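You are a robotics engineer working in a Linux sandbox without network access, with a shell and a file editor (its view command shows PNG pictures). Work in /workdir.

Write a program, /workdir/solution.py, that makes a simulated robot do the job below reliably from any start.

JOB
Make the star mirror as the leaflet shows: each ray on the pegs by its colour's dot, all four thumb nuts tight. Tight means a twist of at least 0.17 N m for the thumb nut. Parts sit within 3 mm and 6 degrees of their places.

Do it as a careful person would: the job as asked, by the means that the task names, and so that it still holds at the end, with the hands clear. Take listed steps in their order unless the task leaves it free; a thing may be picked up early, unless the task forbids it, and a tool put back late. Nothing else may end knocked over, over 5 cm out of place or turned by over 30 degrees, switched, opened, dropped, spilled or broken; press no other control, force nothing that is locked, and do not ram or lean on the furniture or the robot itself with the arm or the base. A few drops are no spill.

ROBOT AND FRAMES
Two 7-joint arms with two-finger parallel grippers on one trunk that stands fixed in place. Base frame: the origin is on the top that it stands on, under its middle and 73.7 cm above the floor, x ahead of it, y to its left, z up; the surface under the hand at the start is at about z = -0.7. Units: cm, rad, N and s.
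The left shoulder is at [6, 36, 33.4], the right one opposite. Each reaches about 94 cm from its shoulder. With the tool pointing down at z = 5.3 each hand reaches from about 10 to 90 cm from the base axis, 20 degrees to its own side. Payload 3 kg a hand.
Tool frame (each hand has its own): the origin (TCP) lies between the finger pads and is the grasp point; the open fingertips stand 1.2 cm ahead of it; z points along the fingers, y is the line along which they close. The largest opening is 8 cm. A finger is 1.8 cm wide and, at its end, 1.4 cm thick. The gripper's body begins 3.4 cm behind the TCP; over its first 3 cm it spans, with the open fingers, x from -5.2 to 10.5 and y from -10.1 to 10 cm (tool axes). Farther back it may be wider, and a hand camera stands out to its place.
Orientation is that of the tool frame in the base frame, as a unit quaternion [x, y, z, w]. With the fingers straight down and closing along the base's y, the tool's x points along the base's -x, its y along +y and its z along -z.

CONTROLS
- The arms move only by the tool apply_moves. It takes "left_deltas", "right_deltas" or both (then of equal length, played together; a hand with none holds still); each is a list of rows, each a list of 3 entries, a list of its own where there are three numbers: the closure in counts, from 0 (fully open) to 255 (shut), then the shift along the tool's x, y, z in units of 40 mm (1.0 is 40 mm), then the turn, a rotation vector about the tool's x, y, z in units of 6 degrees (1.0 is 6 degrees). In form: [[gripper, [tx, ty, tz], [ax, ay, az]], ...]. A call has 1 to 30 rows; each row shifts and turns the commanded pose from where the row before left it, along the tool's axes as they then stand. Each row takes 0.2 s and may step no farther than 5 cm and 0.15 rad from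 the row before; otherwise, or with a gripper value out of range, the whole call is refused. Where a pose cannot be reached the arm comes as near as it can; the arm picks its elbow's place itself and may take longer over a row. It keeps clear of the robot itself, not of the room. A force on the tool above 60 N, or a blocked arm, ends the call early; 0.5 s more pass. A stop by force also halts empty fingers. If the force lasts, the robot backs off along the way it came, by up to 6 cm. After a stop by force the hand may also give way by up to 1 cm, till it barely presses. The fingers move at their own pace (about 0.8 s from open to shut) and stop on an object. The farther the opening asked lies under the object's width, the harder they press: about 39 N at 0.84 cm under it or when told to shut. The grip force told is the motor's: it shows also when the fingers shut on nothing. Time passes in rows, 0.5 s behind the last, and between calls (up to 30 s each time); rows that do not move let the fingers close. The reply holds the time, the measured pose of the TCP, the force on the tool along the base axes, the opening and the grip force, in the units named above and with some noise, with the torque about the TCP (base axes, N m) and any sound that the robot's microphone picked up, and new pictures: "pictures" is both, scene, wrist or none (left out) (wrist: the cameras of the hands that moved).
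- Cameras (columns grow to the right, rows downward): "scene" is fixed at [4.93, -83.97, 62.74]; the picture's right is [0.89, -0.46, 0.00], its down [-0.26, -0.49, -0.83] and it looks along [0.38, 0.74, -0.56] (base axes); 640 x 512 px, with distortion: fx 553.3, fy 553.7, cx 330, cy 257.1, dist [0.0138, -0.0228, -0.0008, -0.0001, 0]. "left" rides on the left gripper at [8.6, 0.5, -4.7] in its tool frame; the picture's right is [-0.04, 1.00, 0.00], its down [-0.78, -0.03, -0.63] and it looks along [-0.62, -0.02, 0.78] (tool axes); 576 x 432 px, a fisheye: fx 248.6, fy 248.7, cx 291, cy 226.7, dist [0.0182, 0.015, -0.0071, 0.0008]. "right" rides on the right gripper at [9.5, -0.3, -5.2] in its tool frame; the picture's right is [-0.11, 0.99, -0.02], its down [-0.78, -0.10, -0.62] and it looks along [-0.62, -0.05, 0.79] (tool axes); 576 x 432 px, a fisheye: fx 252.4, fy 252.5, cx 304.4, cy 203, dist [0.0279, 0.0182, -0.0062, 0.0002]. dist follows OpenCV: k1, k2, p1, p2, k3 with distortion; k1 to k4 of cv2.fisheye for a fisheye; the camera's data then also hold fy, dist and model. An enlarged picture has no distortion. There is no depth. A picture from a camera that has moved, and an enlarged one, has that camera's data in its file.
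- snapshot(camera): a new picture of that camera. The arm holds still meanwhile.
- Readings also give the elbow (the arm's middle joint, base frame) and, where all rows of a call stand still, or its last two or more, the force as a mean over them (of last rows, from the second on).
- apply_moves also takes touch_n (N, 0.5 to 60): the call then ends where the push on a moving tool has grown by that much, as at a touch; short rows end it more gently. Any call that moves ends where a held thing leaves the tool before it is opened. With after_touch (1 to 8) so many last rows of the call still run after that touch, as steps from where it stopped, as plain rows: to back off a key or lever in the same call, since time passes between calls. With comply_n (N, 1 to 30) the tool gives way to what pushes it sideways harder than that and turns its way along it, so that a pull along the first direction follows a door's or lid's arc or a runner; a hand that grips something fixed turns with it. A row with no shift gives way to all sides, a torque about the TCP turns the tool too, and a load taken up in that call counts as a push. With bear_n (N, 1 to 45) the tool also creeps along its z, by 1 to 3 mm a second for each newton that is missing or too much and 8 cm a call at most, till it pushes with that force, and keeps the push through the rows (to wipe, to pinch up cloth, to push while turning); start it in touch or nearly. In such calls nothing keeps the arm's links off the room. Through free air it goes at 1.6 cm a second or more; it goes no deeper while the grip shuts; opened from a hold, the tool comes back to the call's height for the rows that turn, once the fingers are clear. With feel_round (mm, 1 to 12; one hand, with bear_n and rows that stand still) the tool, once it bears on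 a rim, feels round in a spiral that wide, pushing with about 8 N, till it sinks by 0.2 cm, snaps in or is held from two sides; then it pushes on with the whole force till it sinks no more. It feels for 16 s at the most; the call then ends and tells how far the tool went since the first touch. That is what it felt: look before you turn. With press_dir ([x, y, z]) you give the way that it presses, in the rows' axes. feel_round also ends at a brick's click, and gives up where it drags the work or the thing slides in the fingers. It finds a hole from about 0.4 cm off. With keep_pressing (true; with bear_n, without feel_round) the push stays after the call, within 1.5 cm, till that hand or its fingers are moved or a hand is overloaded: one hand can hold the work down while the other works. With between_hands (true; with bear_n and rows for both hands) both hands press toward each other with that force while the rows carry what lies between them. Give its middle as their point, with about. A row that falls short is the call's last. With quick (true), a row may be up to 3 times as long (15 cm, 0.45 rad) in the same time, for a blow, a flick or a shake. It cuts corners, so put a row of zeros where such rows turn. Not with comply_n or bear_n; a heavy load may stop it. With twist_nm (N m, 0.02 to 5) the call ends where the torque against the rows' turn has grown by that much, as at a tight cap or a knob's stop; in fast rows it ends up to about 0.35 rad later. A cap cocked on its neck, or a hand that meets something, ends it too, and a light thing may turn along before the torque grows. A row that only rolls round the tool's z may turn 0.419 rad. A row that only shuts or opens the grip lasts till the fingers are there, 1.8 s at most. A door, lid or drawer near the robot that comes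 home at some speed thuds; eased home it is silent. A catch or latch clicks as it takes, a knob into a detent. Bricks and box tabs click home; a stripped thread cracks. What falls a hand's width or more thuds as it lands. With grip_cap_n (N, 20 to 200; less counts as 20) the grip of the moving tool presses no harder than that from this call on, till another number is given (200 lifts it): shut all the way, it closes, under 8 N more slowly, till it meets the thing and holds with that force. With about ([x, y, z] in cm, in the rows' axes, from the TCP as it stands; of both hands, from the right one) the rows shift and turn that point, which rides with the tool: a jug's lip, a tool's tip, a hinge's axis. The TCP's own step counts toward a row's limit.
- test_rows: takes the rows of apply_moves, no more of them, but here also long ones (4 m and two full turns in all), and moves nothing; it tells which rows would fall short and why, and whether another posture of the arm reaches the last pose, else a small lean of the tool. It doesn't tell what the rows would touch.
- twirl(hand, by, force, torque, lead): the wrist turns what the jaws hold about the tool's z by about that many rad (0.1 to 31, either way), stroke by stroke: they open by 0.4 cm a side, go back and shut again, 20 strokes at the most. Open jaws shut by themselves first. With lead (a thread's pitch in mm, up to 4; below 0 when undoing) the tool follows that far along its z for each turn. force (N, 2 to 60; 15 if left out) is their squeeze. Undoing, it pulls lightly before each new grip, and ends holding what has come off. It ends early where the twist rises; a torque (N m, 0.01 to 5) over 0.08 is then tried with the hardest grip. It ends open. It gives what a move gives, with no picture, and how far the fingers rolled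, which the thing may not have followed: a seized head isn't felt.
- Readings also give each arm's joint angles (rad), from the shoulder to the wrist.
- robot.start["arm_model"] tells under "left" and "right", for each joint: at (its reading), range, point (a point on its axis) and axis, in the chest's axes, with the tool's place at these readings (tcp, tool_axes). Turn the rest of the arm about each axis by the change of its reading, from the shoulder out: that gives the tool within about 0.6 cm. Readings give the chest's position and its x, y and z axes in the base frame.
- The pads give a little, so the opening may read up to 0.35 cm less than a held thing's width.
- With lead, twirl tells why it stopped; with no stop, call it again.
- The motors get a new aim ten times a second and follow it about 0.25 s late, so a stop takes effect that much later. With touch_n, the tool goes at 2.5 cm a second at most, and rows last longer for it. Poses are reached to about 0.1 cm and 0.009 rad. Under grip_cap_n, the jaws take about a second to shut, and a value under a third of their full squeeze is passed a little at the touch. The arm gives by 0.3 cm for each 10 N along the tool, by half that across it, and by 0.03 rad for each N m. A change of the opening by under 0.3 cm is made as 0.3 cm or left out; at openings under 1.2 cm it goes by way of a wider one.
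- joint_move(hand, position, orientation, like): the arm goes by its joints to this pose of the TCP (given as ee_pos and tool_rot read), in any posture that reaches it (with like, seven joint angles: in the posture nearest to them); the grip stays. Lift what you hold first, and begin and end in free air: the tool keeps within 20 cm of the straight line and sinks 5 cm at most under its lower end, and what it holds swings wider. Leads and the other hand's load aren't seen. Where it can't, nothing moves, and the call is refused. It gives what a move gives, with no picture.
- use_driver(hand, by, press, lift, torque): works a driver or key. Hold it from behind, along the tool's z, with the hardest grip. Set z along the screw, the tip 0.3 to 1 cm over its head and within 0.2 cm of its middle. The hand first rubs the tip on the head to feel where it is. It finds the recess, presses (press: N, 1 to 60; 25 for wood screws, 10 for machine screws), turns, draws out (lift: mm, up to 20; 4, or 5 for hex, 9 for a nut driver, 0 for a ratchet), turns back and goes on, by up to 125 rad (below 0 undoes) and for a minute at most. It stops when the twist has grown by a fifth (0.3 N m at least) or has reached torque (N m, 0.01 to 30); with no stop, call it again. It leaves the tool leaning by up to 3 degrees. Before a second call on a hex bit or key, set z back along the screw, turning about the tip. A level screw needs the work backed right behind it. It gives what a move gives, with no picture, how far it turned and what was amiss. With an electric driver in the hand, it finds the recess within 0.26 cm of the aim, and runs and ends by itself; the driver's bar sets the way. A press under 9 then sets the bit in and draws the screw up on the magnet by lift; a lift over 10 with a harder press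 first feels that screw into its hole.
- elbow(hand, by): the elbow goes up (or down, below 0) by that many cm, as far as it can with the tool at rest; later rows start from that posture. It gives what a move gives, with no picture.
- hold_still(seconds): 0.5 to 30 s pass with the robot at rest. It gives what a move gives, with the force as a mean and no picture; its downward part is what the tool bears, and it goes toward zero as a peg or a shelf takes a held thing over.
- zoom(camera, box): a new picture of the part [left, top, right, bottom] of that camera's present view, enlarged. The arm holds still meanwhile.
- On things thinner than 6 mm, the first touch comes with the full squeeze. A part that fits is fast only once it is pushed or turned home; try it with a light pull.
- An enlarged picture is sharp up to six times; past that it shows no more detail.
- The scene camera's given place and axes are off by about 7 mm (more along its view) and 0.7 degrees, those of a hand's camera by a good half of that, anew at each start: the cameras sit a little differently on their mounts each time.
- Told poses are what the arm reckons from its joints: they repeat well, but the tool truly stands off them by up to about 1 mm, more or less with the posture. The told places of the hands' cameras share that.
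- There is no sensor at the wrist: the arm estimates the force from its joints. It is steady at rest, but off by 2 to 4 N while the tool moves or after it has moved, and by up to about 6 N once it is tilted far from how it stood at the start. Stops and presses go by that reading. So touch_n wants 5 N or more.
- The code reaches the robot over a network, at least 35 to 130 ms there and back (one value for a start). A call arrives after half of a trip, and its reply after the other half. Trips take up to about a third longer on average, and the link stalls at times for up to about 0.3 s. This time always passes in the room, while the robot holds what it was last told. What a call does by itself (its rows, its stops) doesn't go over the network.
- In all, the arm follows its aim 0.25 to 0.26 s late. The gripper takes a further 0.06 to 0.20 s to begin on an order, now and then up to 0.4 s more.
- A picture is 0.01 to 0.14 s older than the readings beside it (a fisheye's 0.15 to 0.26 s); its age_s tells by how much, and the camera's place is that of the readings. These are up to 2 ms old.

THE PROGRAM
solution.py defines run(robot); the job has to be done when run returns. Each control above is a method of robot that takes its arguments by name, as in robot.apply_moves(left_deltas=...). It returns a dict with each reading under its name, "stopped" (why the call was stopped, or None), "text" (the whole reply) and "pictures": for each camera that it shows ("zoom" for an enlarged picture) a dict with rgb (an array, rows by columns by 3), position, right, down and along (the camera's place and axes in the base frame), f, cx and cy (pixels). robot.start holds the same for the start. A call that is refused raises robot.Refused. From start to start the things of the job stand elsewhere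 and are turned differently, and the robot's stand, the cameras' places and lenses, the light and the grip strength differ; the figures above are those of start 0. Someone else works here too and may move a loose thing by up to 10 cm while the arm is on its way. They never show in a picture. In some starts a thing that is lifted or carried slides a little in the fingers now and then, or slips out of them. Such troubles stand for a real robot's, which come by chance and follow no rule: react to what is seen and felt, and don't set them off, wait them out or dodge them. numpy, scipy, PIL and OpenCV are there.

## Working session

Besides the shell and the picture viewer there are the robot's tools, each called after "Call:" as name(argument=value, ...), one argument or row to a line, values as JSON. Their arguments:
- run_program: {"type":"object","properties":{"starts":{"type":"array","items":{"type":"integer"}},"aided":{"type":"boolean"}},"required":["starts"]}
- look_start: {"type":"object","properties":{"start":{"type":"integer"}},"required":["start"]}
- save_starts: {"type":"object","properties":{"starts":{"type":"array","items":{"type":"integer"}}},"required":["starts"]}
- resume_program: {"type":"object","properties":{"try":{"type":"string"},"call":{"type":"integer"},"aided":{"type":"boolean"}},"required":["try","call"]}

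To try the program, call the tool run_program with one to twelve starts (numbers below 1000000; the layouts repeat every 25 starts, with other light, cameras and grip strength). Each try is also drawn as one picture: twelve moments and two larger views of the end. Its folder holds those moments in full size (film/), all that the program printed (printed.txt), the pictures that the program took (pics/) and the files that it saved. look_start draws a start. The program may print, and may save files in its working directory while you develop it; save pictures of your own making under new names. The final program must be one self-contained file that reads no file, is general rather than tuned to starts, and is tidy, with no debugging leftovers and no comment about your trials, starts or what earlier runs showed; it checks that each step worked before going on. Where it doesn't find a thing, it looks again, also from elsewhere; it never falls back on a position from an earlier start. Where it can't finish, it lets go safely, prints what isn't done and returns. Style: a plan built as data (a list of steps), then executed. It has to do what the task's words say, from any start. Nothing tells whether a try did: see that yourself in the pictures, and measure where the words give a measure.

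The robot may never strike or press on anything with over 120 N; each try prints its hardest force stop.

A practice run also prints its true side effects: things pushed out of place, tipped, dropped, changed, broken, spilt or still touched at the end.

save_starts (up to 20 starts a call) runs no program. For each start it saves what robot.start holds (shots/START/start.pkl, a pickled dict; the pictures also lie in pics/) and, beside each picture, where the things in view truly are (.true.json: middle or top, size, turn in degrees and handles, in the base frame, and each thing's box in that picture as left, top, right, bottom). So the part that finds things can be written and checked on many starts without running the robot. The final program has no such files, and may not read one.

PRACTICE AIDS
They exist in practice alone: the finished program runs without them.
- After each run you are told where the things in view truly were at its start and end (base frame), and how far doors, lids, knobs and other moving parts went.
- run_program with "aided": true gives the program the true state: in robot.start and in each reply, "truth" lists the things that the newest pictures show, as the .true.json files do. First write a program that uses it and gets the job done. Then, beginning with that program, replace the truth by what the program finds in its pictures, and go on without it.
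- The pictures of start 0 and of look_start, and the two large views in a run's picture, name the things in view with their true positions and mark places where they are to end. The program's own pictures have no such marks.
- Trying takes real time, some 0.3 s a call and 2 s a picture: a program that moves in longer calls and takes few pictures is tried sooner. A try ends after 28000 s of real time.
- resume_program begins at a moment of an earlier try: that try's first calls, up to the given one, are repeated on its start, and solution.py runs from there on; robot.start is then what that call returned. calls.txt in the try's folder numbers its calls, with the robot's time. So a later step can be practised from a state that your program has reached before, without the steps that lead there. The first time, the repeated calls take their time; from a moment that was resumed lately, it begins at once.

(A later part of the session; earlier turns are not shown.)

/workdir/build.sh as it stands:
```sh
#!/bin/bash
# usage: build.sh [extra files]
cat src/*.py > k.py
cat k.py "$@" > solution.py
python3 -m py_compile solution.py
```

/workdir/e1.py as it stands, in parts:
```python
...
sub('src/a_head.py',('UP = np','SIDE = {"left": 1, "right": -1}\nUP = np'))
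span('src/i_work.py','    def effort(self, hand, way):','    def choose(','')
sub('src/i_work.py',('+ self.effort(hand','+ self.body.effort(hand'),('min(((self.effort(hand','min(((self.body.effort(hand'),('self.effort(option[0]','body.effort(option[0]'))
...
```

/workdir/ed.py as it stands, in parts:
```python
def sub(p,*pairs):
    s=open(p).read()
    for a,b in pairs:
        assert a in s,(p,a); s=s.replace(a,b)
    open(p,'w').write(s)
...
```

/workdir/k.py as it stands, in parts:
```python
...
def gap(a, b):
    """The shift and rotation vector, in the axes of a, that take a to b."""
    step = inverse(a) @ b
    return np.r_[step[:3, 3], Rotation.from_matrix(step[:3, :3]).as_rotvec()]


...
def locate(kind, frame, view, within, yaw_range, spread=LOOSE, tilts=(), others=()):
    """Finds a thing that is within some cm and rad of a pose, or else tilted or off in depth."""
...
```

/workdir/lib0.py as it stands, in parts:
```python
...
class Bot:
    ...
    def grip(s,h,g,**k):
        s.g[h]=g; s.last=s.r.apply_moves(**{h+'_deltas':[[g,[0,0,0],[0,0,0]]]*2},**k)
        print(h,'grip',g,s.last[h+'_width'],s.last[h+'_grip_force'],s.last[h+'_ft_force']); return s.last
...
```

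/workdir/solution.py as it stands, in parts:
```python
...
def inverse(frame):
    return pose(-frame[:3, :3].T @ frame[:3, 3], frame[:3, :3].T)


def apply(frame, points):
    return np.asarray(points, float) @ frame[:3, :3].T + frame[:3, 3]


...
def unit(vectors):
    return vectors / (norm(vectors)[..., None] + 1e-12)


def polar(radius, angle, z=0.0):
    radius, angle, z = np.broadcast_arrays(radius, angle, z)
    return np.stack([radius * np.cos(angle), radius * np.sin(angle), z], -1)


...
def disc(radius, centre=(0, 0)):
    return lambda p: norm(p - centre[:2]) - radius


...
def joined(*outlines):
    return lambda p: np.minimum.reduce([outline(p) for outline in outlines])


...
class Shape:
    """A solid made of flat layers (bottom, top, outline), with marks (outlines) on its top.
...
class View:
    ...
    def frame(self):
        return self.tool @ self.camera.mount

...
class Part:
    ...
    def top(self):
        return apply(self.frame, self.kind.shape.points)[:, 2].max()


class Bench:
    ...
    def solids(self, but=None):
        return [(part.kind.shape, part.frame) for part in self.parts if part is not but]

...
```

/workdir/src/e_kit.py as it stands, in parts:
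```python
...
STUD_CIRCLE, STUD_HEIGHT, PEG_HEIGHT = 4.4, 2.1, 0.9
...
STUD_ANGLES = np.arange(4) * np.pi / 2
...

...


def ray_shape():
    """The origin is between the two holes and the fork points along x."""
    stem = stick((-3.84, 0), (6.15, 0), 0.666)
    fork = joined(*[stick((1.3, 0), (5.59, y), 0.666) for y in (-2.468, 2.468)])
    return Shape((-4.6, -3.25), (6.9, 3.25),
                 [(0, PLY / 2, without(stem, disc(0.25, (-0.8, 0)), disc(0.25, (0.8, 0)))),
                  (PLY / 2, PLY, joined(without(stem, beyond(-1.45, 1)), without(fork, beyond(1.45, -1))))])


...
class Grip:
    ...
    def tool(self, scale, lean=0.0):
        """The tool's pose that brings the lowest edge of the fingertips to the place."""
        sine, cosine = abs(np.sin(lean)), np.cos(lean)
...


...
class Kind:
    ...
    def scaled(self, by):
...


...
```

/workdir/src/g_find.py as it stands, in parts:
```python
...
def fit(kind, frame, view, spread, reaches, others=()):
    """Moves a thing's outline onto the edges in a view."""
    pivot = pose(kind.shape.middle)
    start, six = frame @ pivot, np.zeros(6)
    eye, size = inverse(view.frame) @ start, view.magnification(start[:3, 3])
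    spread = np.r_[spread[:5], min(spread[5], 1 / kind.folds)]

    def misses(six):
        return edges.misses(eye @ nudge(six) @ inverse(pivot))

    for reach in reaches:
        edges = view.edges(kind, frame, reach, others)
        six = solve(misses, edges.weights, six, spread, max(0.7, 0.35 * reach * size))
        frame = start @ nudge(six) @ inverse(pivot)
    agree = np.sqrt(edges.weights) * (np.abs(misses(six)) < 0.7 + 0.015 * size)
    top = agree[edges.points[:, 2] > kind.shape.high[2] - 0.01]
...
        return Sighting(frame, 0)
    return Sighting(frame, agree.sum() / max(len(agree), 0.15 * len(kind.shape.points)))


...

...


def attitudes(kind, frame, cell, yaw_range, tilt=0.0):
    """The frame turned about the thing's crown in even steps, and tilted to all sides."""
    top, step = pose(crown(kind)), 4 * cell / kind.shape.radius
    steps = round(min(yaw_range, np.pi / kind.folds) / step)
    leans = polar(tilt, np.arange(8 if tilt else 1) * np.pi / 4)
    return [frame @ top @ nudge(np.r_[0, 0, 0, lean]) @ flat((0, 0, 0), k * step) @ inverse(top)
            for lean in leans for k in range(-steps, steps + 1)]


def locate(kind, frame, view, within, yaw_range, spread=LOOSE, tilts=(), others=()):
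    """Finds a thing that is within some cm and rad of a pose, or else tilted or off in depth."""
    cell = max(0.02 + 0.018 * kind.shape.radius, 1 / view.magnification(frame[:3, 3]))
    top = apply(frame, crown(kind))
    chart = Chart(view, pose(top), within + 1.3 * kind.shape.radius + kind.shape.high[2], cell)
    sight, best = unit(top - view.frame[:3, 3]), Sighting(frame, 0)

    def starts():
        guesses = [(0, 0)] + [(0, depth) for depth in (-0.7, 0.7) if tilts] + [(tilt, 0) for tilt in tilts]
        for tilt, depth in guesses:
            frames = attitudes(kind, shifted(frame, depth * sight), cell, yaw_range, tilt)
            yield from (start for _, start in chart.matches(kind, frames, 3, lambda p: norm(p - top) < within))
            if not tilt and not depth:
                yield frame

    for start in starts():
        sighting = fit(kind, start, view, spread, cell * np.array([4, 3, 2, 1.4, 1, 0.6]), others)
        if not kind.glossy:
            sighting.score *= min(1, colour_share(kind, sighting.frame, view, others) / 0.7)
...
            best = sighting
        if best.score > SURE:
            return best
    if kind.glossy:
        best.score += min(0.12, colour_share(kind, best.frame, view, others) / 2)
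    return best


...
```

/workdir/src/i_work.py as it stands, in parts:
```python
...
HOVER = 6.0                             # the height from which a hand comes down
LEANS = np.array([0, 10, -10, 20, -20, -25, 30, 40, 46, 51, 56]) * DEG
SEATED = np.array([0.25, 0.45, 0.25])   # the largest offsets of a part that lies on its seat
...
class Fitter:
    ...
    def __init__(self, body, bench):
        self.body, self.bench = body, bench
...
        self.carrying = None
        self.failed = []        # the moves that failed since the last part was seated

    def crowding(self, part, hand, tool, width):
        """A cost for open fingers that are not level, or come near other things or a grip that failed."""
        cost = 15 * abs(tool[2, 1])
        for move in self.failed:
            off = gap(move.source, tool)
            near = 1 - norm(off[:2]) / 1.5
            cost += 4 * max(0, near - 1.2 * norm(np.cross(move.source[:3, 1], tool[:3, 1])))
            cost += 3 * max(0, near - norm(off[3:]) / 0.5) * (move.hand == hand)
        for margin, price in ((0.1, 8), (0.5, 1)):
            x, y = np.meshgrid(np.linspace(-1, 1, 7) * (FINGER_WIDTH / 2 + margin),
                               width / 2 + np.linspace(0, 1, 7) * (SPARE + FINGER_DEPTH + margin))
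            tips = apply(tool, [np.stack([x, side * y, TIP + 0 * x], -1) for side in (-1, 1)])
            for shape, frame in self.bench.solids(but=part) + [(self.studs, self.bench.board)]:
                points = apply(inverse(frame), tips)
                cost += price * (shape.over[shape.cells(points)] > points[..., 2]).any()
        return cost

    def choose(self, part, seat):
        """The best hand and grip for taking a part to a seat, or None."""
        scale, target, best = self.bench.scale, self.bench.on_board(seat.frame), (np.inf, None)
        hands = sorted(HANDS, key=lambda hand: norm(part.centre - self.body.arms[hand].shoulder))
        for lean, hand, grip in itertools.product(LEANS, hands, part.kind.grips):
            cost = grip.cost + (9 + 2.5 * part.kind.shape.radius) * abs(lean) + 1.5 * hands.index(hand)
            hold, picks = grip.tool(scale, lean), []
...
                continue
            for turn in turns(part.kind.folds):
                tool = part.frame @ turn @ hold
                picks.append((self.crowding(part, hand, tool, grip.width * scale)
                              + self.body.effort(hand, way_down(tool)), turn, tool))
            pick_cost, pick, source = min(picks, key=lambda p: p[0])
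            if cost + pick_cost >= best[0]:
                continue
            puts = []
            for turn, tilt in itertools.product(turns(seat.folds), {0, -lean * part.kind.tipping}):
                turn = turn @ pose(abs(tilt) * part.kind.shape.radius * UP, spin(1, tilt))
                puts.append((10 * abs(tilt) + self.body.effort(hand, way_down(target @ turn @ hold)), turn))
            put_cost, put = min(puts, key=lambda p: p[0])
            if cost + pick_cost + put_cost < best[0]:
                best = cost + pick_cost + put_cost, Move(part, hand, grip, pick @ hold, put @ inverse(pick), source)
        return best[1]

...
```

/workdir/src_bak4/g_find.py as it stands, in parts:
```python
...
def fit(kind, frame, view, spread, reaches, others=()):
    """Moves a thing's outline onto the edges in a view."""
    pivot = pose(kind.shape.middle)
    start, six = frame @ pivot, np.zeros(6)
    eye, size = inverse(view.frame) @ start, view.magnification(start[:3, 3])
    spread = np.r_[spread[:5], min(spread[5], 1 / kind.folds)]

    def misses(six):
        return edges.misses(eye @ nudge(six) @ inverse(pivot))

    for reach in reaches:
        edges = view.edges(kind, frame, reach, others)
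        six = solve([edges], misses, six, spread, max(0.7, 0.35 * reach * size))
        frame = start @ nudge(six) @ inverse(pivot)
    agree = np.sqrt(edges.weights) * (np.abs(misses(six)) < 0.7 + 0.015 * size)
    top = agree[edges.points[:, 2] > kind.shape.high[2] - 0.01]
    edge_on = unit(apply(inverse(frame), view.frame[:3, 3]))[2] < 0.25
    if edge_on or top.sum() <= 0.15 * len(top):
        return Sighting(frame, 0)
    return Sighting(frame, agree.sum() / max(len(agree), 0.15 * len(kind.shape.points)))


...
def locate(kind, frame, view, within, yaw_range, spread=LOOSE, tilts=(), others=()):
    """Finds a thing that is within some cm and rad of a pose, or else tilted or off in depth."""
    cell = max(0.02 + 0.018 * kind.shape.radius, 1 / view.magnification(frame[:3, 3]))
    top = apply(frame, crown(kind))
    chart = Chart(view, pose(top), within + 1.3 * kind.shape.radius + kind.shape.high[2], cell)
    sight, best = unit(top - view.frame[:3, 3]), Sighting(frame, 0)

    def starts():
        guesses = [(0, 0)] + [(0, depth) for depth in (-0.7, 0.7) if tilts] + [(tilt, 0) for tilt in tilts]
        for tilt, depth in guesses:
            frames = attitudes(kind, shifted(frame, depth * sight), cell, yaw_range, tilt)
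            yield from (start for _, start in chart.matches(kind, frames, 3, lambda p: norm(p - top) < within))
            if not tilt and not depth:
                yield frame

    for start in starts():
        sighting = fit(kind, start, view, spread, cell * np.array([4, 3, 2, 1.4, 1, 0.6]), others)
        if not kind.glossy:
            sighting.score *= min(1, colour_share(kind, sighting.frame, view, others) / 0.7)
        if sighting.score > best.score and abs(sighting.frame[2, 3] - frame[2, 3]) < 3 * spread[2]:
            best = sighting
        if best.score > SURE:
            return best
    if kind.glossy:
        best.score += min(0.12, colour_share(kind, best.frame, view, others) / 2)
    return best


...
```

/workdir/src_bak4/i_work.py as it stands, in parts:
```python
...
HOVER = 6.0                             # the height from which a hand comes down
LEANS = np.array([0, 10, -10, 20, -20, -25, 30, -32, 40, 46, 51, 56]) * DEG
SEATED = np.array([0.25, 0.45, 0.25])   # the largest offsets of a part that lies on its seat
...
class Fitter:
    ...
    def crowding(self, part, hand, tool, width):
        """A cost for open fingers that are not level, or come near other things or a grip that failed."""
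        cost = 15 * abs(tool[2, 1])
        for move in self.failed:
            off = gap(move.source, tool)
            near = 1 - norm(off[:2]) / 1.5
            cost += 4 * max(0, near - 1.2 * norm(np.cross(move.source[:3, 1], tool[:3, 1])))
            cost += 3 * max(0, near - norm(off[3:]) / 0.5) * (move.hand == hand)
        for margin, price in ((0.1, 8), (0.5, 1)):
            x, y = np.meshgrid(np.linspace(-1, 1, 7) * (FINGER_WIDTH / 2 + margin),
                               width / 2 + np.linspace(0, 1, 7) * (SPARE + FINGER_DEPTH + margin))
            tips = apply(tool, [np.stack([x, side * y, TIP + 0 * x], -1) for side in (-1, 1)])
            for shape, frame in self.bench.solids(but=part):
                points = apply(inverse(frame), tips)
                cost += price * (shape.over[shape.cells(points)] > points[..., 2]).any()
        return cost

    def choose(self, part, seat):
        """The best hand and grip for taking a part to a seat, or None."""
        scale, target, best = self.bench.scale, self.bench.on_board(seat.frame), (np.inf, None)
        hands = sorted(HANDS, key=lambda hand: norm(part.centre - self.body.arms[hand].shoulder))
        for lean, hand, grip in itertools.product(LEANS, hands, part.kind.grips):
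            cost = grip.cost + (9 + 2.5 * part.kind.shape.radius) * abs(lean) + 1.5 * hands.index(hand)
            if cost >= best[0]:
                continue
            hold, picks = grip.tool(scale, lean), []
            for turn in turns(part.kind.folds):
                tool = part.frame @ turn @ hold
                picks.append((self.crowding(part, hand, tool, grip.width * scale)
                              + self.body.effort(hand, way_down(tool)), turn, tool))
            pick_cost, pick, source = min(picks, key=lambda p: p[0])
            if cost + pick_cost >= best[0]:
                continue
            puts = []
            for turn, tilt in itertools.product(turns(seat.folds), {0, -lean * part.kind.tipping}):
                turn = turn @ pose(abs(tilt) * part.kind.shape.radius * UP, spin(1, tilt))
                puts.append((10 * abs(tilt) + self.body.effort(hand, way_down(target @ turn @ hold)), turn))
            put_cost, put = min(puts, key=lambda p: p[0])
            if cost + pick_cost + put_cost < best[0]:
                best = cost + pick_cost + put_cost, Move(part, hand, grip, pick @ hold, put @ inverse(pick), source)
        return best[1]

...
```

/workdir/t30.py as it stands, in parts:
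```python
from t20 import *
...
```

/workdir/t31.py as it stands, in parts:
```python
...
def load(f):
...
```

```bash
cd /workdir && grep -n "edge_on\|elevation\|LEANS =" src/*.py; python3 - <<'EOF'
from ed import *
sub('src/g_find.py', ('''    edge_on = unit(apply(inverse(frame), view.frame[:3, 3]))[2] < 0.25
    if edge_on or top.sum() <= 0.15 * len(top):
''','''    if top.sum() <= 0.15 * len(top):
'''),
('''def attitudes(kind''','''def elevation(frame, camera):
    """The sine of the angle at which a camera looks down on a thing."""
    return unit(apply(inverse(frame), camera[:3, 3]))[2]


def attitudes(kind'''),
('''        if sighting.score > best.score and abs(sighting.frame[2, 3] - frame[2, 3]) < 3 * spread[2]:
''','''        edge_on = elevation(sighting.frame, view.frame) < min(0.25, elevation(frame, view.frame) - 0.05)
        if sighting.score > best.score and not edge_on and abs(sighting.frame[2, 3] - frame[2, 3]) < 3 * spread[2]:
'''))
sub('src/i_work.py', ('-20, -25, 30, -32, 40,','-20, -25, 30, 40,'),
('''            if cost >= best[0]:
                continue
            hold, picks = grip.tool(scale, lean), []
''','''            hold, picks = grip.tool(scale, lean), []
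            if cost >= best[0] or elevation(inverse(hold), self.bench.cameras[hand].mount) < 0.19:
                continue
'''),
('''            for shape, frame in self.bench.solids(but=part):
                points = apply(inverse(frame), tips)
''','''            for shape, frame in self.bench.solids(but=part) + [(studs, self.bench.board)]:
                points = apply(inverse(frame), tips)
'''),
('''        cost = 15 * abs(tool[2, 1])
''','''        cost, studs = 15 * abs(tool[2, 1]), self.studs
'''))
sub('src/i_work.py', ('''        cost, studs = 15 * abs(tool[2, 1]), self.studs
''','''        cost = 15 * abs(tool[2, 1])
'''),('[(studs, self.bench.board)]','[(self.studs, self.bench.board)]'),
('''        self.carrying = None
        self.failed = [] ''','''        self.studs = studs_shape().scaled(bench.scale)
        self.carrying = None
        self.failed = [] '''))
sub('src/e_kit.py', ('''def ray_shape():''','''def studs_shape():
    return Shape((-5, -5), (5, 5), [(0, STUD_HEIGHT, joined(*[disc(0.3, p) for p in polar(STUD_CIRCLE, STUD_ANGLES)]))])


def ray_shape():'''))
EOF
./build.sh dev.py x2.py && python3 t30.py && cat t31.py && grep -n "AMPLE" solution.py
```

```text
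src/g_find.py:105:    edge_on = unit(apply(inverse(frame), view.frame[:3, 3]))[2] < 0.25
src/g_find.py:106:    if edge_on or top.sum() <= 0.15 * len(top):
src/i_work.py:5:LEANS = np.array([0, 10, -10, 20, -20, -25, 30, -32, 40, 46, 51, 56]) * DEG
0 0 ('left', np.float64(25.0), np.float64(13.984880523145364), np.float64(-0.13025225432132428), np.float64(49.129174342076574)) 3.9s
-0.3 -0.3 ('right', np.float64(55.999999999999986), np.float64(40.89999999999998), np.float64(1.5951300633633666e-17), np.float64(-103.30000000000001)) 3.7s
-0.6 -0.6 ('right', np.float64(55.999999999999986), np.float64(41.18629626818844), np.float64(0.04523613319981501), np.float64(-110.69998991982291)) 3.9s
-1 -1 None 3.6s
0.5 0.5 ('left', np.float64(25.0), np.float64(10.442672593185222), np.float64(-0.04523613319981499), np.float64(67.50121396455404)) 3.3s
0 -3 None 3.4s
-3 3 ('left', np.float64(25.0), np.float64(11.910869775495229), np.float64(-0.08909778938294145), np.float64(58.30954695483028)) 3.9s
0 -10 None 2.7s
from k import *
import k,pickle,glob,types,sys
np.set_printoptions(suppress=True,precision=2,linewidth=200)
KIT=make_kit()
def load(f):
    name,rad,frame,v,mount,white,a,kw,oth=pickle.load(open(f,'rb'))
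    s=rad/KIT[name].shape.radius; kind=KIT[name].scaled(s)
    V=View.__new__(View); V.__dict__.update(v); V.rgb=V.rgb.astype('f4'); V.soft=cv2.GaussianBlur(V.rgb,(0,0),.7); V.camera=types.SimpleNamespace(mount=mount,white=white)
    kw['others']=[(min(KIT.values(),key=lambda q:norm(q.shape.high*s-h)).shape.scaled(s),fr) for h,fr in oth]
    return kind,frame,V,a,kw
if __name__=='__main__':
  for f in sorted(glob.glob('runs/02[459]*/v*.pkl')):
    kind,frame,V,a,kw=load(f)
    if not kind.glossy: continue
    r=locate(kind,frame,V,*a,**kw)
    if .3<r.score<.7: print(f[5:-4],kind.name[-6:],'%.2f'%r.score,'share %.2f'%colour_share(kind,r.frame,V,kw['others']),'dz %.1f tilt %.0f'%(r.frame[2,3]-frame[2,3],tilt_of(r.frame)/DEG),'size %.0f'%V.magnification(frame[:3,3]))
1293:TIGHT, AMPLE = 0.17, 0.5                # N m: the twist asked for, and one that is surely over it
1516:            tight = np.mean(twists[-3:]) > AMPLE or (pried and max(twists[-3:]) > TIGHT)
```

```bash
cd /workdir && cat src_bak4/*.py > kold.py && cat > t42.py <<'EOF'
from t31 import *
import kold
n=0
for f in sorted(glob.glob('runs/03[034]*/v*.pkl')+glob.glob('runs/029*/v*.pkl')):
    kind,frame,V,a,kw=load(f); n+=1
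    r=locate(kind,frame,V,*a,**kw); o=kold.locate(kind,frame,V,*a,**kw)
    if abs(r.score-o.score)>.02: print(f[5:-4],kind.name,'%.2f -> %.2f'%(o.score,r.score),gap(frame,r.frame),flush=True)
print(n)
EOF
timeout 560 python3 t42.py
```

```text
034_start211/v0370 mirror 0.33 -> 0.89 [ 0.   -0.05 -0.02  0.01 -0.    0.  ]
034_start211/v0409 mirror 0.12 -> 0.90 [ 0.01  0.03 -0.07  0.   -0.   -0.  ]
034_start211/v0447 mirror 0.32 -> 0.91 [ 0.02 -0.04 -0.03  0.01  0.    0.  ]
034_start211/v0486 mirror 0.30 -> 0.89 [-0.01  0.04 -0.06  0.01 -0.   -0.  ]
155
```

```bash
cd /workdir && ./build.sh && wc solution.py && (python3 -m pyflakes solution.py 2>/dev/null || true) && awk 'length>120{print FILENAME": "FNR": "length}' solution.py
```

```text
 1633  9271 76783 solution.py
solution.py: 263: 122
solution.py: 1229: 121
```

Call:
run_program(
  starts=[12,13,14,15,16,17],
)

```text
start 12: the program ran to its end; ended at 1178 s after 957 calls; force stops 1, the hardest at 60 N; side effects: none; picture: runs/035_start12/film.png
truly, at the start (base frame, cm): forked ray middle [32.4, 21.6, 0.8], turned 163.0 degrees; forked ray middle [48.1, 28.9, 0.8], turned 175.0 degrees; forked ray middle [28.7, -15.9, 0.8], turned 6.0 degrees; forked ray middle [43.9, -17.1, 0.8], turned -6.0 degrees; forked ray middle [42.5, -25.6, 0.8], turned 173.0 degrees; forked ray middle [33.1, 30.0, 0.8], turned 7.0 degrees; forked ray middle [46.9, 20.8, 0.8], turned 1.0 degrees; forked ray middle [28.4, -23.9, 0.8], turned -9.0 degrees; hanger strap middle [47.9, 38.6, 0.8], turned -86.0 degrees; round mirror middle [28.2, -32.0, 0.7], turned 103.0 degrees; clamp ring middle [42.0, -35.4, 0.9], turned -65.0 degrees; thumb nut middle [26.9, 38.8, 0.5], turned 122.0 degrees; thumb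 nut middle [24.7, 48.9, -0.4], turned 138.0 degrees; thumb nut middle [34.0, 37.7, 0.5], turned -12.0 degrees; thumb nut middle [34.4, 44.3, 0.5], turned -162.0 degrees; leaflet middle [64.8, 0.2, 11.6], turned -97.0 degrees
truly, at the end (base frame, cm): forked ray middle [35.4, 10.3, 0.9], turned 106.0 degrees; forked ray middle [30.4, 6.4, 0.9], turned 150.0 degrees; forked ray middle [29.8, 0.1, 0.9], turned -166.0 degrees; forked ray middle [45.0, -1.6, 0.9], turned -30.0 degrees; forked ray middle [40.1, -5.6, 0.9], turned -74.0 degrees; forked ray middle [41.7, 9.6, 0.9], turned 62.0 degrees; forked ray middle [45.7, 4.7, 0.9], turned 15.0 degrees; forked ray middle [33.7, -4.9, 0.9], turned -120.0 degrees; hanger strap middle [46.4, 1.4, 0.9], turned -97.0 degrees; round mirror middle [37.7, 2.3, 1.5], turned -4.0 degrees; clamp ring middle [37.7, 2.4, 1.4], turned -97.0 degrees; thumb nut middle [38.2, 6.6, 2.3], turned 80.0 degrees; thumb nut middle [42.0, 1.9, 2.3], turned 119.0 degrees; thumb nut middle [37.3, -1.9, 2.3], turned 174.0 degrees; thumb nut middle [33.5, 2.9, 2.3], turned -167.0 degrees
The star mirror is assembled and its four nuts are tight.

start 13: the program ran to its end; ended at 755 s after 698 calls; force stops 0; side effects: none; picture: runs/035_start13/film.png
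truly, at the start (base frame, cm): forked ray middle [38.3, 36.9, 1.3], turned 152.0 degrees; forked ray middle [34.7, 30.3, 1.3], turned -26.0 degrees; forked ray middle [12.4, -7.7, 1.3], turned 148.0 degrees; forked ray middle [28.3, -8.4, 1.3], turned 135.0 degrees; forked ray middle [23.6, -14.9, 1.3], turned -34.0 degrees; forked ray middle [16.4, -1.5, 1.3], turned 148.0 degrees; forked ray middle [46.8, 22.6, 1.3], turned -20.0 degrees; forked ray middle [50.5, 29.9, 1.3], turned 140.0 degrees; hanger strap middle [55.4, 37.4, 1.3], turned -121.0 degrees; round mirror middle [1.8, -13.9, 1.1], turned 104.0 degrees; clamp ring middle [19.5, -22.7, 1.4], turned 30.0 degrees; thumb nut middle [27.9, 42.9, 0.1], turned -115.0 degrees; thumb nut middle [38.7, 49.3, 1.0], turned -32.0 degrees; thumb nut middle [48.0, 39.0, 1.0], turned -110.0 degrees; thumb nut middle [44.9, 44.0, 1.0], turned -50.0 degrees; leaflet middle [55.7, -2.4, 12.7], turned -120.0 degrees
truly, at the end (base frame, cm): forked ray middle [39.3, 9.5, 1.4], turned -7.0 degrees; forked ray middle [37.8, 15.3, 1.4], turned 36.0 degrees; forked ray middle [30.3, 2.8, 1.4], turned -99.0 degrees; forked ray middle [25.1, 5.8, 1.4], turned -142.0 degrees; forked ray middle [23.6, 11.7, 1.4], turned 172.0 degrees; forked ray middle [36.1, 4.3, 1.4], turned -57.0 degrees; forked ray middle [32.6, 18.4, 1.4], turned 81.0 degrees; forked ray middle [26.7, 17.0, 1.4], turned 126.0 degrees; hanger strap middle [38.6, 6.4, 1.4], turned -121.0 degrees; round mirror middle [2.0, -14.0, 1.1], turned 104.0 degrees; clamp ring middle [19.7, -22.8, 1.4], turned 30.0 degrees; thumb nut middle [27.9, 42.9, 0.1], turned -115.0 degrees; thumb nut middle [38.8, 49.2, 1.0], turned -32.0 degrees; thumb nut middle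 [48.2, 39.0, 1.0], turned -110.0 degrees; thumb nut middle [45.0, 43.9, 1.0], turned -50.0 degrees
Trouble: no mirror is seen within reach
Trouble: no mirror is seen within reach
Trouble: no mirror is seen within reach
Trouble: no mirror is seen within reach
Trouble: no mirror is seen within reach
Trouble: no mirror is seen within reach
Trouble: no mirror is seen within reach
Trouble: no mirror is seen within reach
Not done:
  fit the mirror
  check the pink ray at 22.5 degrees from the brown dot
  check the pink ray at 112.5 degrees from the brown dot
  check the pink ray at 202.5 degrees from the brown dot
  check the pink ray at 292.5 degrees from the brown dot
  check the teal ray at 67.5 degrees from the brown dot
  check the teal ray at 157.5 degrees from the brown dot
  check the teal ray at 247.5 degrees from the brown dot
  check the teal ray at 337.5 degrees from the brown dot
  check the hanger strap at 0 degrees from the brown dot
  check the mirror
  fit the clamp ring
  fit the thumb nut at 0 degrees from the brown dot
  tighten the thumb nut at 0 degrees from the brown dot
  fit the thumb nut at 180 degrees from the brown dot
  tighten the thumb nut at 180 degrees from the brown dot
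  fit the thumb nut at 90 degrees from the brown dot
  tighten the thumb nut at 90 degrees from the brown dot
  fit the thumb nut at 270 degrees from the brown dot
  tighten the thumb nut at 270 degrees from the brown dot
  check the pink ray at 22.5 degrees from the brown dot
  check the pink ray at 112.5 degrees from the brown dot
  check the pink ray at 202.5 degrees from the brown dot
  check the pink ray at 292.5 degrees from the brown dot
  check the teal ray at 67.5 degrees from the brown dot
  check the teal ray at 157.5 degrees from the brown dot
  check the teal ray at 247.5 degrees from the brown dot
  check the teal ray at 337.5 degrees from the brown dot
  check the hanger strap at 0 degrees from the brown dot
  check the mirror
  check the thumb nut at 0 degrees from the brown dot
  check the thumb nut at 180 degrees from the brown dot
  check the thumb nut at 90 degrees from the brown dot
  check the thumb nut at 270 degrees from the brown dot

start 14: the program ran to its end; ended at 1232 s after 928 calls; force stops 0; side effects: none; picture: runs/035_start14/film.png
truly, at the start (base frame, cm): forked ray middle [46.7, 32.1, 1.0], turned -4.0 degrees; forked ray middle [30.5, 25.5, 1.0], turned 166.0 degrees; forked ray middle [24.6, -13.0, 1.0], turned -2.0 degrees; forked ray middle [39.5, -14.6, 1.0], turned -7.0 degrees; forked ray middle [23.4, -21.1, 1.0], turned -5.0 degrees; forked ray middle [31.9, 34.0, 1.0], turned 157.0 degrees; forked ray middle [44.7, 24.2, 1.0], turned 155.0 degrees; forked ray middle [38.3, -23.1, 1.0], turned -6.0 degrees; hanger strap middle [47.9, 41.7, 1.0], turned -108.0 degrees; round mirror middle [23.1, -37.8, 0.6], turned -151.0 degrees; clamp ring middle [37.3, -33.2, 1.1], turned -93.0 degrees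; thumb nut middle [26.5, 41.7, 0.6], turned -115.0 degrees; thumb nut middle [29.2, 45.2, 0.6], turned 138.0 degrees; thumb nut middle [37.1, 42.7, 0.6], turned 48.0 degrees; thumb nut middle [41.5, 46.1, 0.6], turned -156.0 degrees; leaflet middle [63.6, 3.0, 13.3], turned -98.0 degrees
truly, at the end (base frame, cm): forked ray middle [43.3, 7.4, 1.1], turned 12.0 degrees; forked ray middle [39.5, 12.7, 1.1], turned 57.0 degrees; forked ray middle [26.7, 3.5, 1.1], turned -167.0 degrees; forked ray middle [30.6, -1.7, 1.1], turned -122.0 degrees; forked ray middle [37.0, -2.7, 1.1], turned -78.0 degrees; forked ray middle [27.8, 10.0, 1.1], turned 147.0 degrees; forked ray middle [33.1, 13.8, 1.1], turned 102.0 degrees; forked ray middle [42.2, 1.1, 1.1], turned -32.0 degrees; hanger strap middle [43.8, 4.1, 1.1], turned -99.0 degrees; round mirror middle [35.0, 5.5, 1.7], turned 114.0 degrees; clamp ring middle [35.1, 5.5, 1.6], turned -99.0 degrees; thumb nut middle [34.3, 1.2, 2.5], turned 45.0 degrees; thumb nut middle [39.4, 4.8, 2.5], turned -152.0 degrees; thumb nut middle [30.7, 6.2, 2.5], turned -168.0 degrees; thumb nut middle [35.7, 9.8, 2.5], turned 121.0 degrees
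Trouble: stopped in row 3 (left hand): the held thing left the tool; the commanded pose is now the measured one
The star mirror is assembled and its four nuts are tight.

start 15: the program ran to its end; ended at 1250 s after 967 calls; force stops 0; side effects: none; picture: runs/035_start15/film.png
truly, at the start (base frame, cm): forked ray middle [31.9, -15.9, 1.8], turned 161.0 degrees; forked ray middle [19.3, -4.3, 1.8], turned -9.0 degrees; forked ray middle [33.6, -7.2, 1.8], turned 170.0 degrees; forked ray middle [45.2, 37.0, 1.8], turned -14.0 degrees; forked ray middle [29.1, 33.3, 1.8], turned 174.0 degrees; forked ray middle [30.9, 41.5, 1.8], turned 172.0 degrees; forked ray middle [17.4, -12.4, 1.8], turned -4.0 degrees; forked ray middle [43.3, 29.2, 1.8], turned -26.0 degrees; hanger strap middle [47.7, 46.3, 1.8], turned 92.0 degrees; round mirror middle [10.3, -17.1, 1.6], turned 160.0 degrees; clamp ring middle [29.4, -25.5, 1.9], turned -88.0 degrees; thumb nut middle [18.8, 44.0, 0.5], turned 154.0 degrees; thumb nut middle [33.8, 58.6, 0.5], turned -36.0 degrees; thumb nut middle [37.6, 50.3, 1.4], turned -66.0 degrees; thumb nut middle [42.7, 53.1, 1.4], turned 66.0 degrees; leaflet middle [59.8, 7.2, 14.1], turned -103.0 degrees
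truly, at the end (base frame, cm): forked ray middle [30.1, 21.0, 1.8], turned 98.0 degrees; forked ray middle [37.7, 7.6, 1.9], turned -38.0 degrees; forked ray middle [22.8, 11.7, 1.9], turned -174.0 degrees; forked ray middle [26.0, 6.2, 1.9], turned -129.0 degrees; forked ray middle [39.4, 13.7, 1.8], turned 6.0 degrees; forked ray middle [36.3, 19.2, 1.8], turned 52.0 degrees; forked ray middle [32.1, 4.4, 1.9], turned -84.0 degrees; forked ray middle [24.6, 17.8, 1.9], turned 141.0 degrees; hanger strap middle [39.5, 10.3, 1.8], turned -106.0 degrees; round mirror middle [31.1, 12.7, 2.4], turned -17.0 degrees; clamp ring middle [31.2, 12.7, 2.3], turned 164.0 degrees; thumb nut middle [27.0, 13.8, 3.3], turned -47.0 degrees; thumb nut middle [35.3, 11.5, 3.3], turned 82.0 degrees; thumb nut middle [30.0, 8.5, 3.3], turned 88.0 degrees; thumb nut middle [32.3, 16.8, 3.2], turned -112.0 degrees
Trouble: the thumb nut is not seen where it was expected
The star mirror is assembled and its four nuts are tight.

start 16: the program ran to its end; ended at 1173 s after 903 calls; force stops 0; side effects: none; picture: runs/035_start16/film.png
truly, at the start (base frame, cm): forked ray middle [27.8, 38.6, 1.0], turned 176.0 degrees; forked ray middle [27.8, 30.5, 1.0], turned 14.0 degrees; forked ray middle [40.5, -8.0, 1.0], turned 8.0 degrees; forked ray middle [25.8, -7.1, 1.0], turned -1.0 degrees; forked ray middle [42.4, 38.2, 1.0], turned -177.0 degrees; forked ray middle [40.5, -16.2, 1.0], turned 1.0 degrees; forked ray middle [42.2, 30.1, 1.0], turned 178.0 degrees; forked ray middle [26.2, -15.0, 1.0], turned -171.0 degrees; hanger strap middle [42.1, 47.7, 0.9], turned -99.0 degrees; round mirror middle [15.4, -22.4, 0.4], turned 10.0 degrees;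 clamp ring middle [40.3, -25.6, 1.1], turned 60.0 degrees; thumb nut middle [20.5, 46.7, 0.6], turned 111.0 degrees; thumb nut middle [21.1, 56.4, -0.2], turned 143.0 degrees; thumb nut middle [32.7, 49.8, 0.6], turned 140.0 degrees; thumb nut middle [33.9, 53.2, 0.6], turned -24.0 degrees; leaflet middle [62.1, 10.7, 12.9], turned -92.0 degrees
truly, at the end (base frame, cm): forked ray middle [26.1, 8.8, 1.0], turned -161.0 degrees; forked ray middle [37.4, 19.0, 1.1], turned 65.0 degrees; forked ray middle [36.6, 3.8, 1.0], turned -71.0 degrees; forked ray middle [41.2, 8.0, 1.0], turned -26.0 degrees; forked ray middle [41.6, 14.3, 1.0], turned 19.0 degrees; forked ray middle [26.4, 15.1, 1.1], turned 155.0 degrees; forked ray middle [31.0, 19.3, 1.0], turned 109.0 degrees; forked ray middle [30.3, 4.1, 1.0], turned -115.0 degrees; hanger strap middle [42.4, 11.1, 1.0], turned -93.0 degrees; round mirror middle [33.8, 11.5, 1.6], turned -57.0 degrees; clamp ring middle [33.8, 11.6, 1.5], turned 87.0 degrees; thumb nut middle [34.0, 15.8, 2.4], turned -45.0 degrees; thumb nut middle [38.1, 11.3, 2.4], turned -42.0 degrees; thumb nut middle [33.6, 7.3, 2.4], turned 103.0 degrees; thumb nut middle [29.6, 11.7, 2.4], turned 75.0 degrees
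Trouble: a finger met something beside the pink ray
The star mirror is assembled and its four nuts are tight.

start 17: the program ran to its end; ended at 15 s after 6 calls; force stops 0; side effects: none; picture: runs/035_start17/film.png
truly, at the start (base frame, cm): forked ray middle [26.7, 20.7, 1.7], turned -177.0 degrees; forked ray middle [47.5, -21.9, 1.7], turned 3.0 degrees; forked ray middle [40.4, 23.0, 1.7], turned -166.0 degrees; forked ray middle [33.3, -24.0, 1.7], turned -168.0 degrees; forked ray middle [27.4, 12.2, 1.7], turned 15.0 degrees; forked ray middle [41.6, 15.1, 1.7], turned -165.0 degrees; forked ray middle [48.2, -30.5, 1.7], turned 29.0 degrees; forked ray middle [33.9, -31.7, 1.7], turned -164.0 degrees; hanger strap middle [39.0, 32.1, 1.7], turned -81.0 degrees; round mirror middle [37.7, -46.1, 1.5], turned 40.0 degrees; clamp ring middle [49.6, -39.2, 1.8], turned 91.0 degrees; thumb nut middle [4.3, 14.5, 0.5], turned -56.0 degrees; thumb nut middle [4.7, 23.1, 0.5], turned -33.0 degrees; thumb nut middle [29.8, 29.3, 1.4], turned 143.0 degrees; thumb nut middle [25.8, 34.7, 1.4], turned 140.0 degrees; leaflet middle [65.1, -0.4, 13.7], turned -81.0 degrees
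truly, at the end (base frame, cm): forked ray middle [26.7, 20.7, 1.7], turned -177.0 degrees; forked ray middle [47.5, -21.9, 1.7], turned 3.0 degrees; forked ray middle [40.4, 23.0, 1.7], turned -166.0 degrees; forked ray middle [33.3, -24.0, 1.7], turned -168.0 degrees; forked ray middle [27.4, 12.2, 1.7], turned 15.0 degrees; forked ray middle [41.6, 15.1, 1.7], turned -165.0 degrees; forked ray middle [48.2, -30.5, 1.7], turned 29.0 degrees; forked ray middle [33.9, -31.7, 1.7], turned -164.0 degrees; hanger strap middle [39.0, 32.1, 1.7], turned -81.0 degrees; round mirror middle [37.7, -46.1, 1.5], turned 40.0 degrees; clamp ring middle [49.6, -39.2, 1.8], turned 91.0 degrees; thumb nut middle [4.3, 14.5, 0.5], turned -56.0 degrees; thumb nut middle [4.7, 23.1, 0.5], turned -33.0 degrees; thumb nut middle [29.8, 29.3, 1.4], turned 143.0 degrees; thumb nut middle [25.8, 34.7, 1.4], turned 140.0 degrees
Trouble: stopped in row 15 (left hand): the arm was blocked (forearm on something outside); the commanded pose is now the measured one
Trouble: stopped in row 3 (left hand): the arm was blocked (forearm on something outside); the commanded pose is now the measured one
Trouble: stopped in row 3 (left hand): the arm was blocked; the commanded pose is now the measured one
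Not done: the whole assembly, since the kit could not be made out.
Trouble: stopped (left hand): the arm was blocked (forearm on something outside); the commanded pose is now the measured one
Trouble: stopped (left hand): the arm was blocked (forearm on something outside); the commanded pose is now the measured one
Trouble: stopped (left hand): the arm was blocked (forearm on something outside); the commanded pose is now the measured one
The hands are lifted off the work, but not parked.
```

View /workdir/runs/035_start17/film.png

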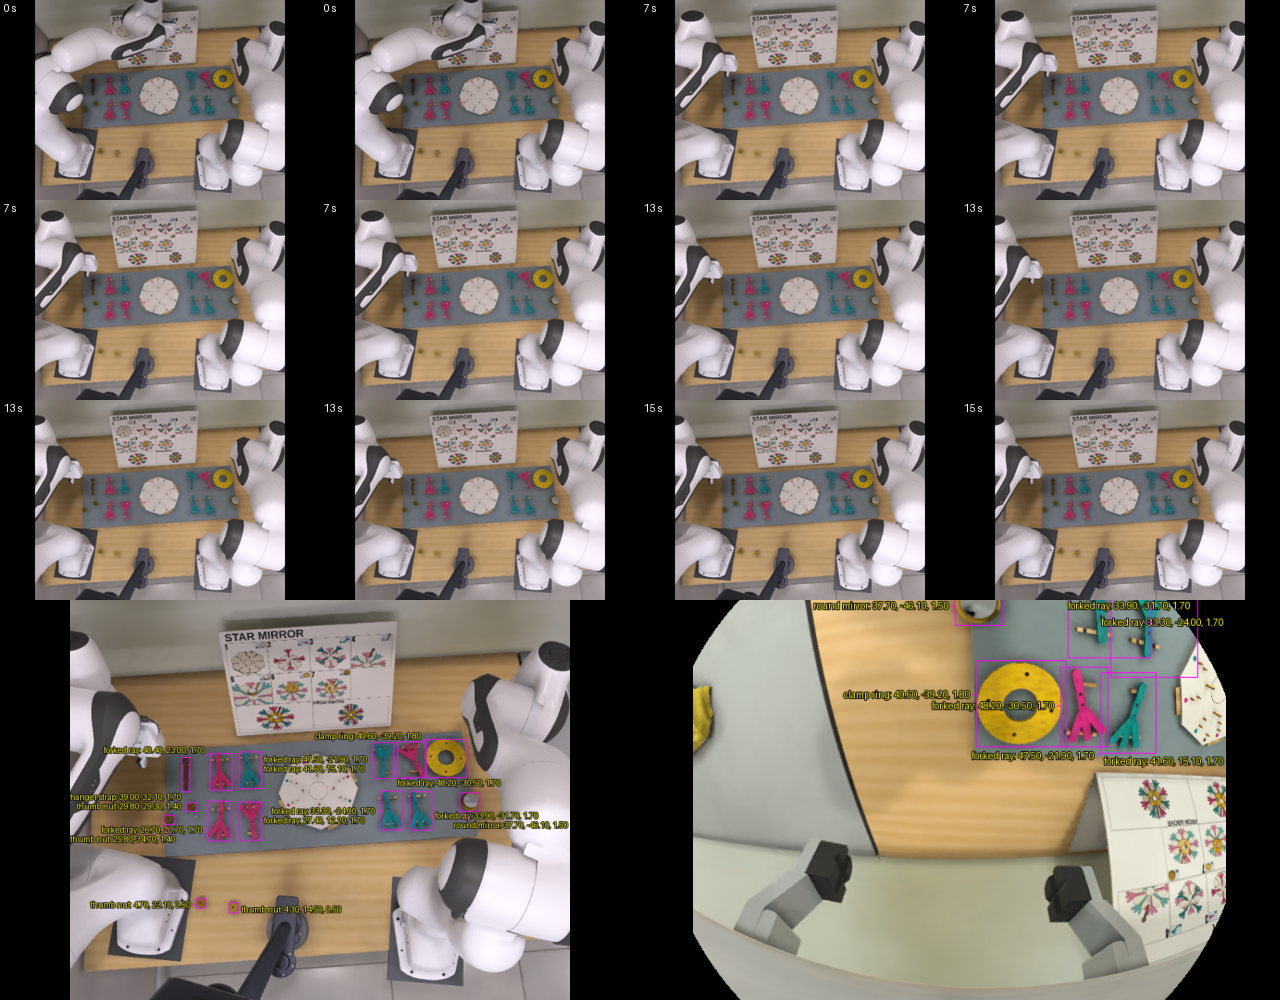

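View /workdir/runs/035_start13/film.png

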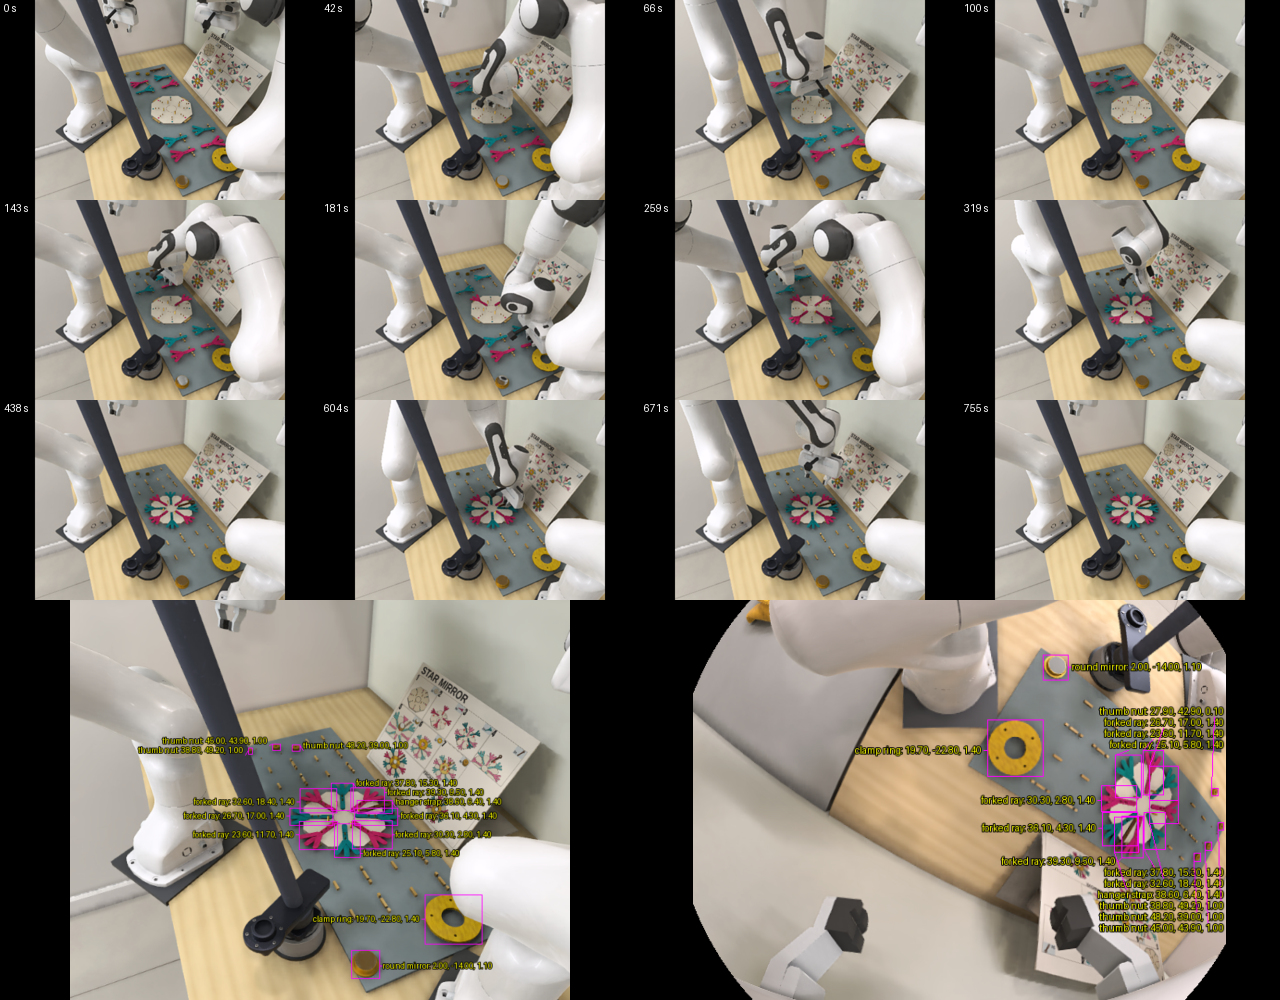

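Call:
save_starts(
  starts=[12,13,14,15,16,17],
)

```text
shots/12: start.pkl, pics/000_scene.true.json, pics/000_right.true.json, pics/000_left.true.json
shots/13: start.pkl, pics/000_scene.true.json, pics/000_right.true.json, pics/000_left.true.json
shots/14: start.pkl, pics/000_scene.true.json, pics/000_right.true.json, pics/000_left.true.json
shots/15: start.pkl, pics/000_scene.true.json, pics/000_right.true.json, pics/000_left.true.json
shots/16: start.pkl, pics/000_scene.true.json, pics/000_right.true.json, pics/000_left.true.json
shots/17: start.pkl, pics/000_scene.true.json, pics/000_right.true.json, pics/000_left.true.json
```

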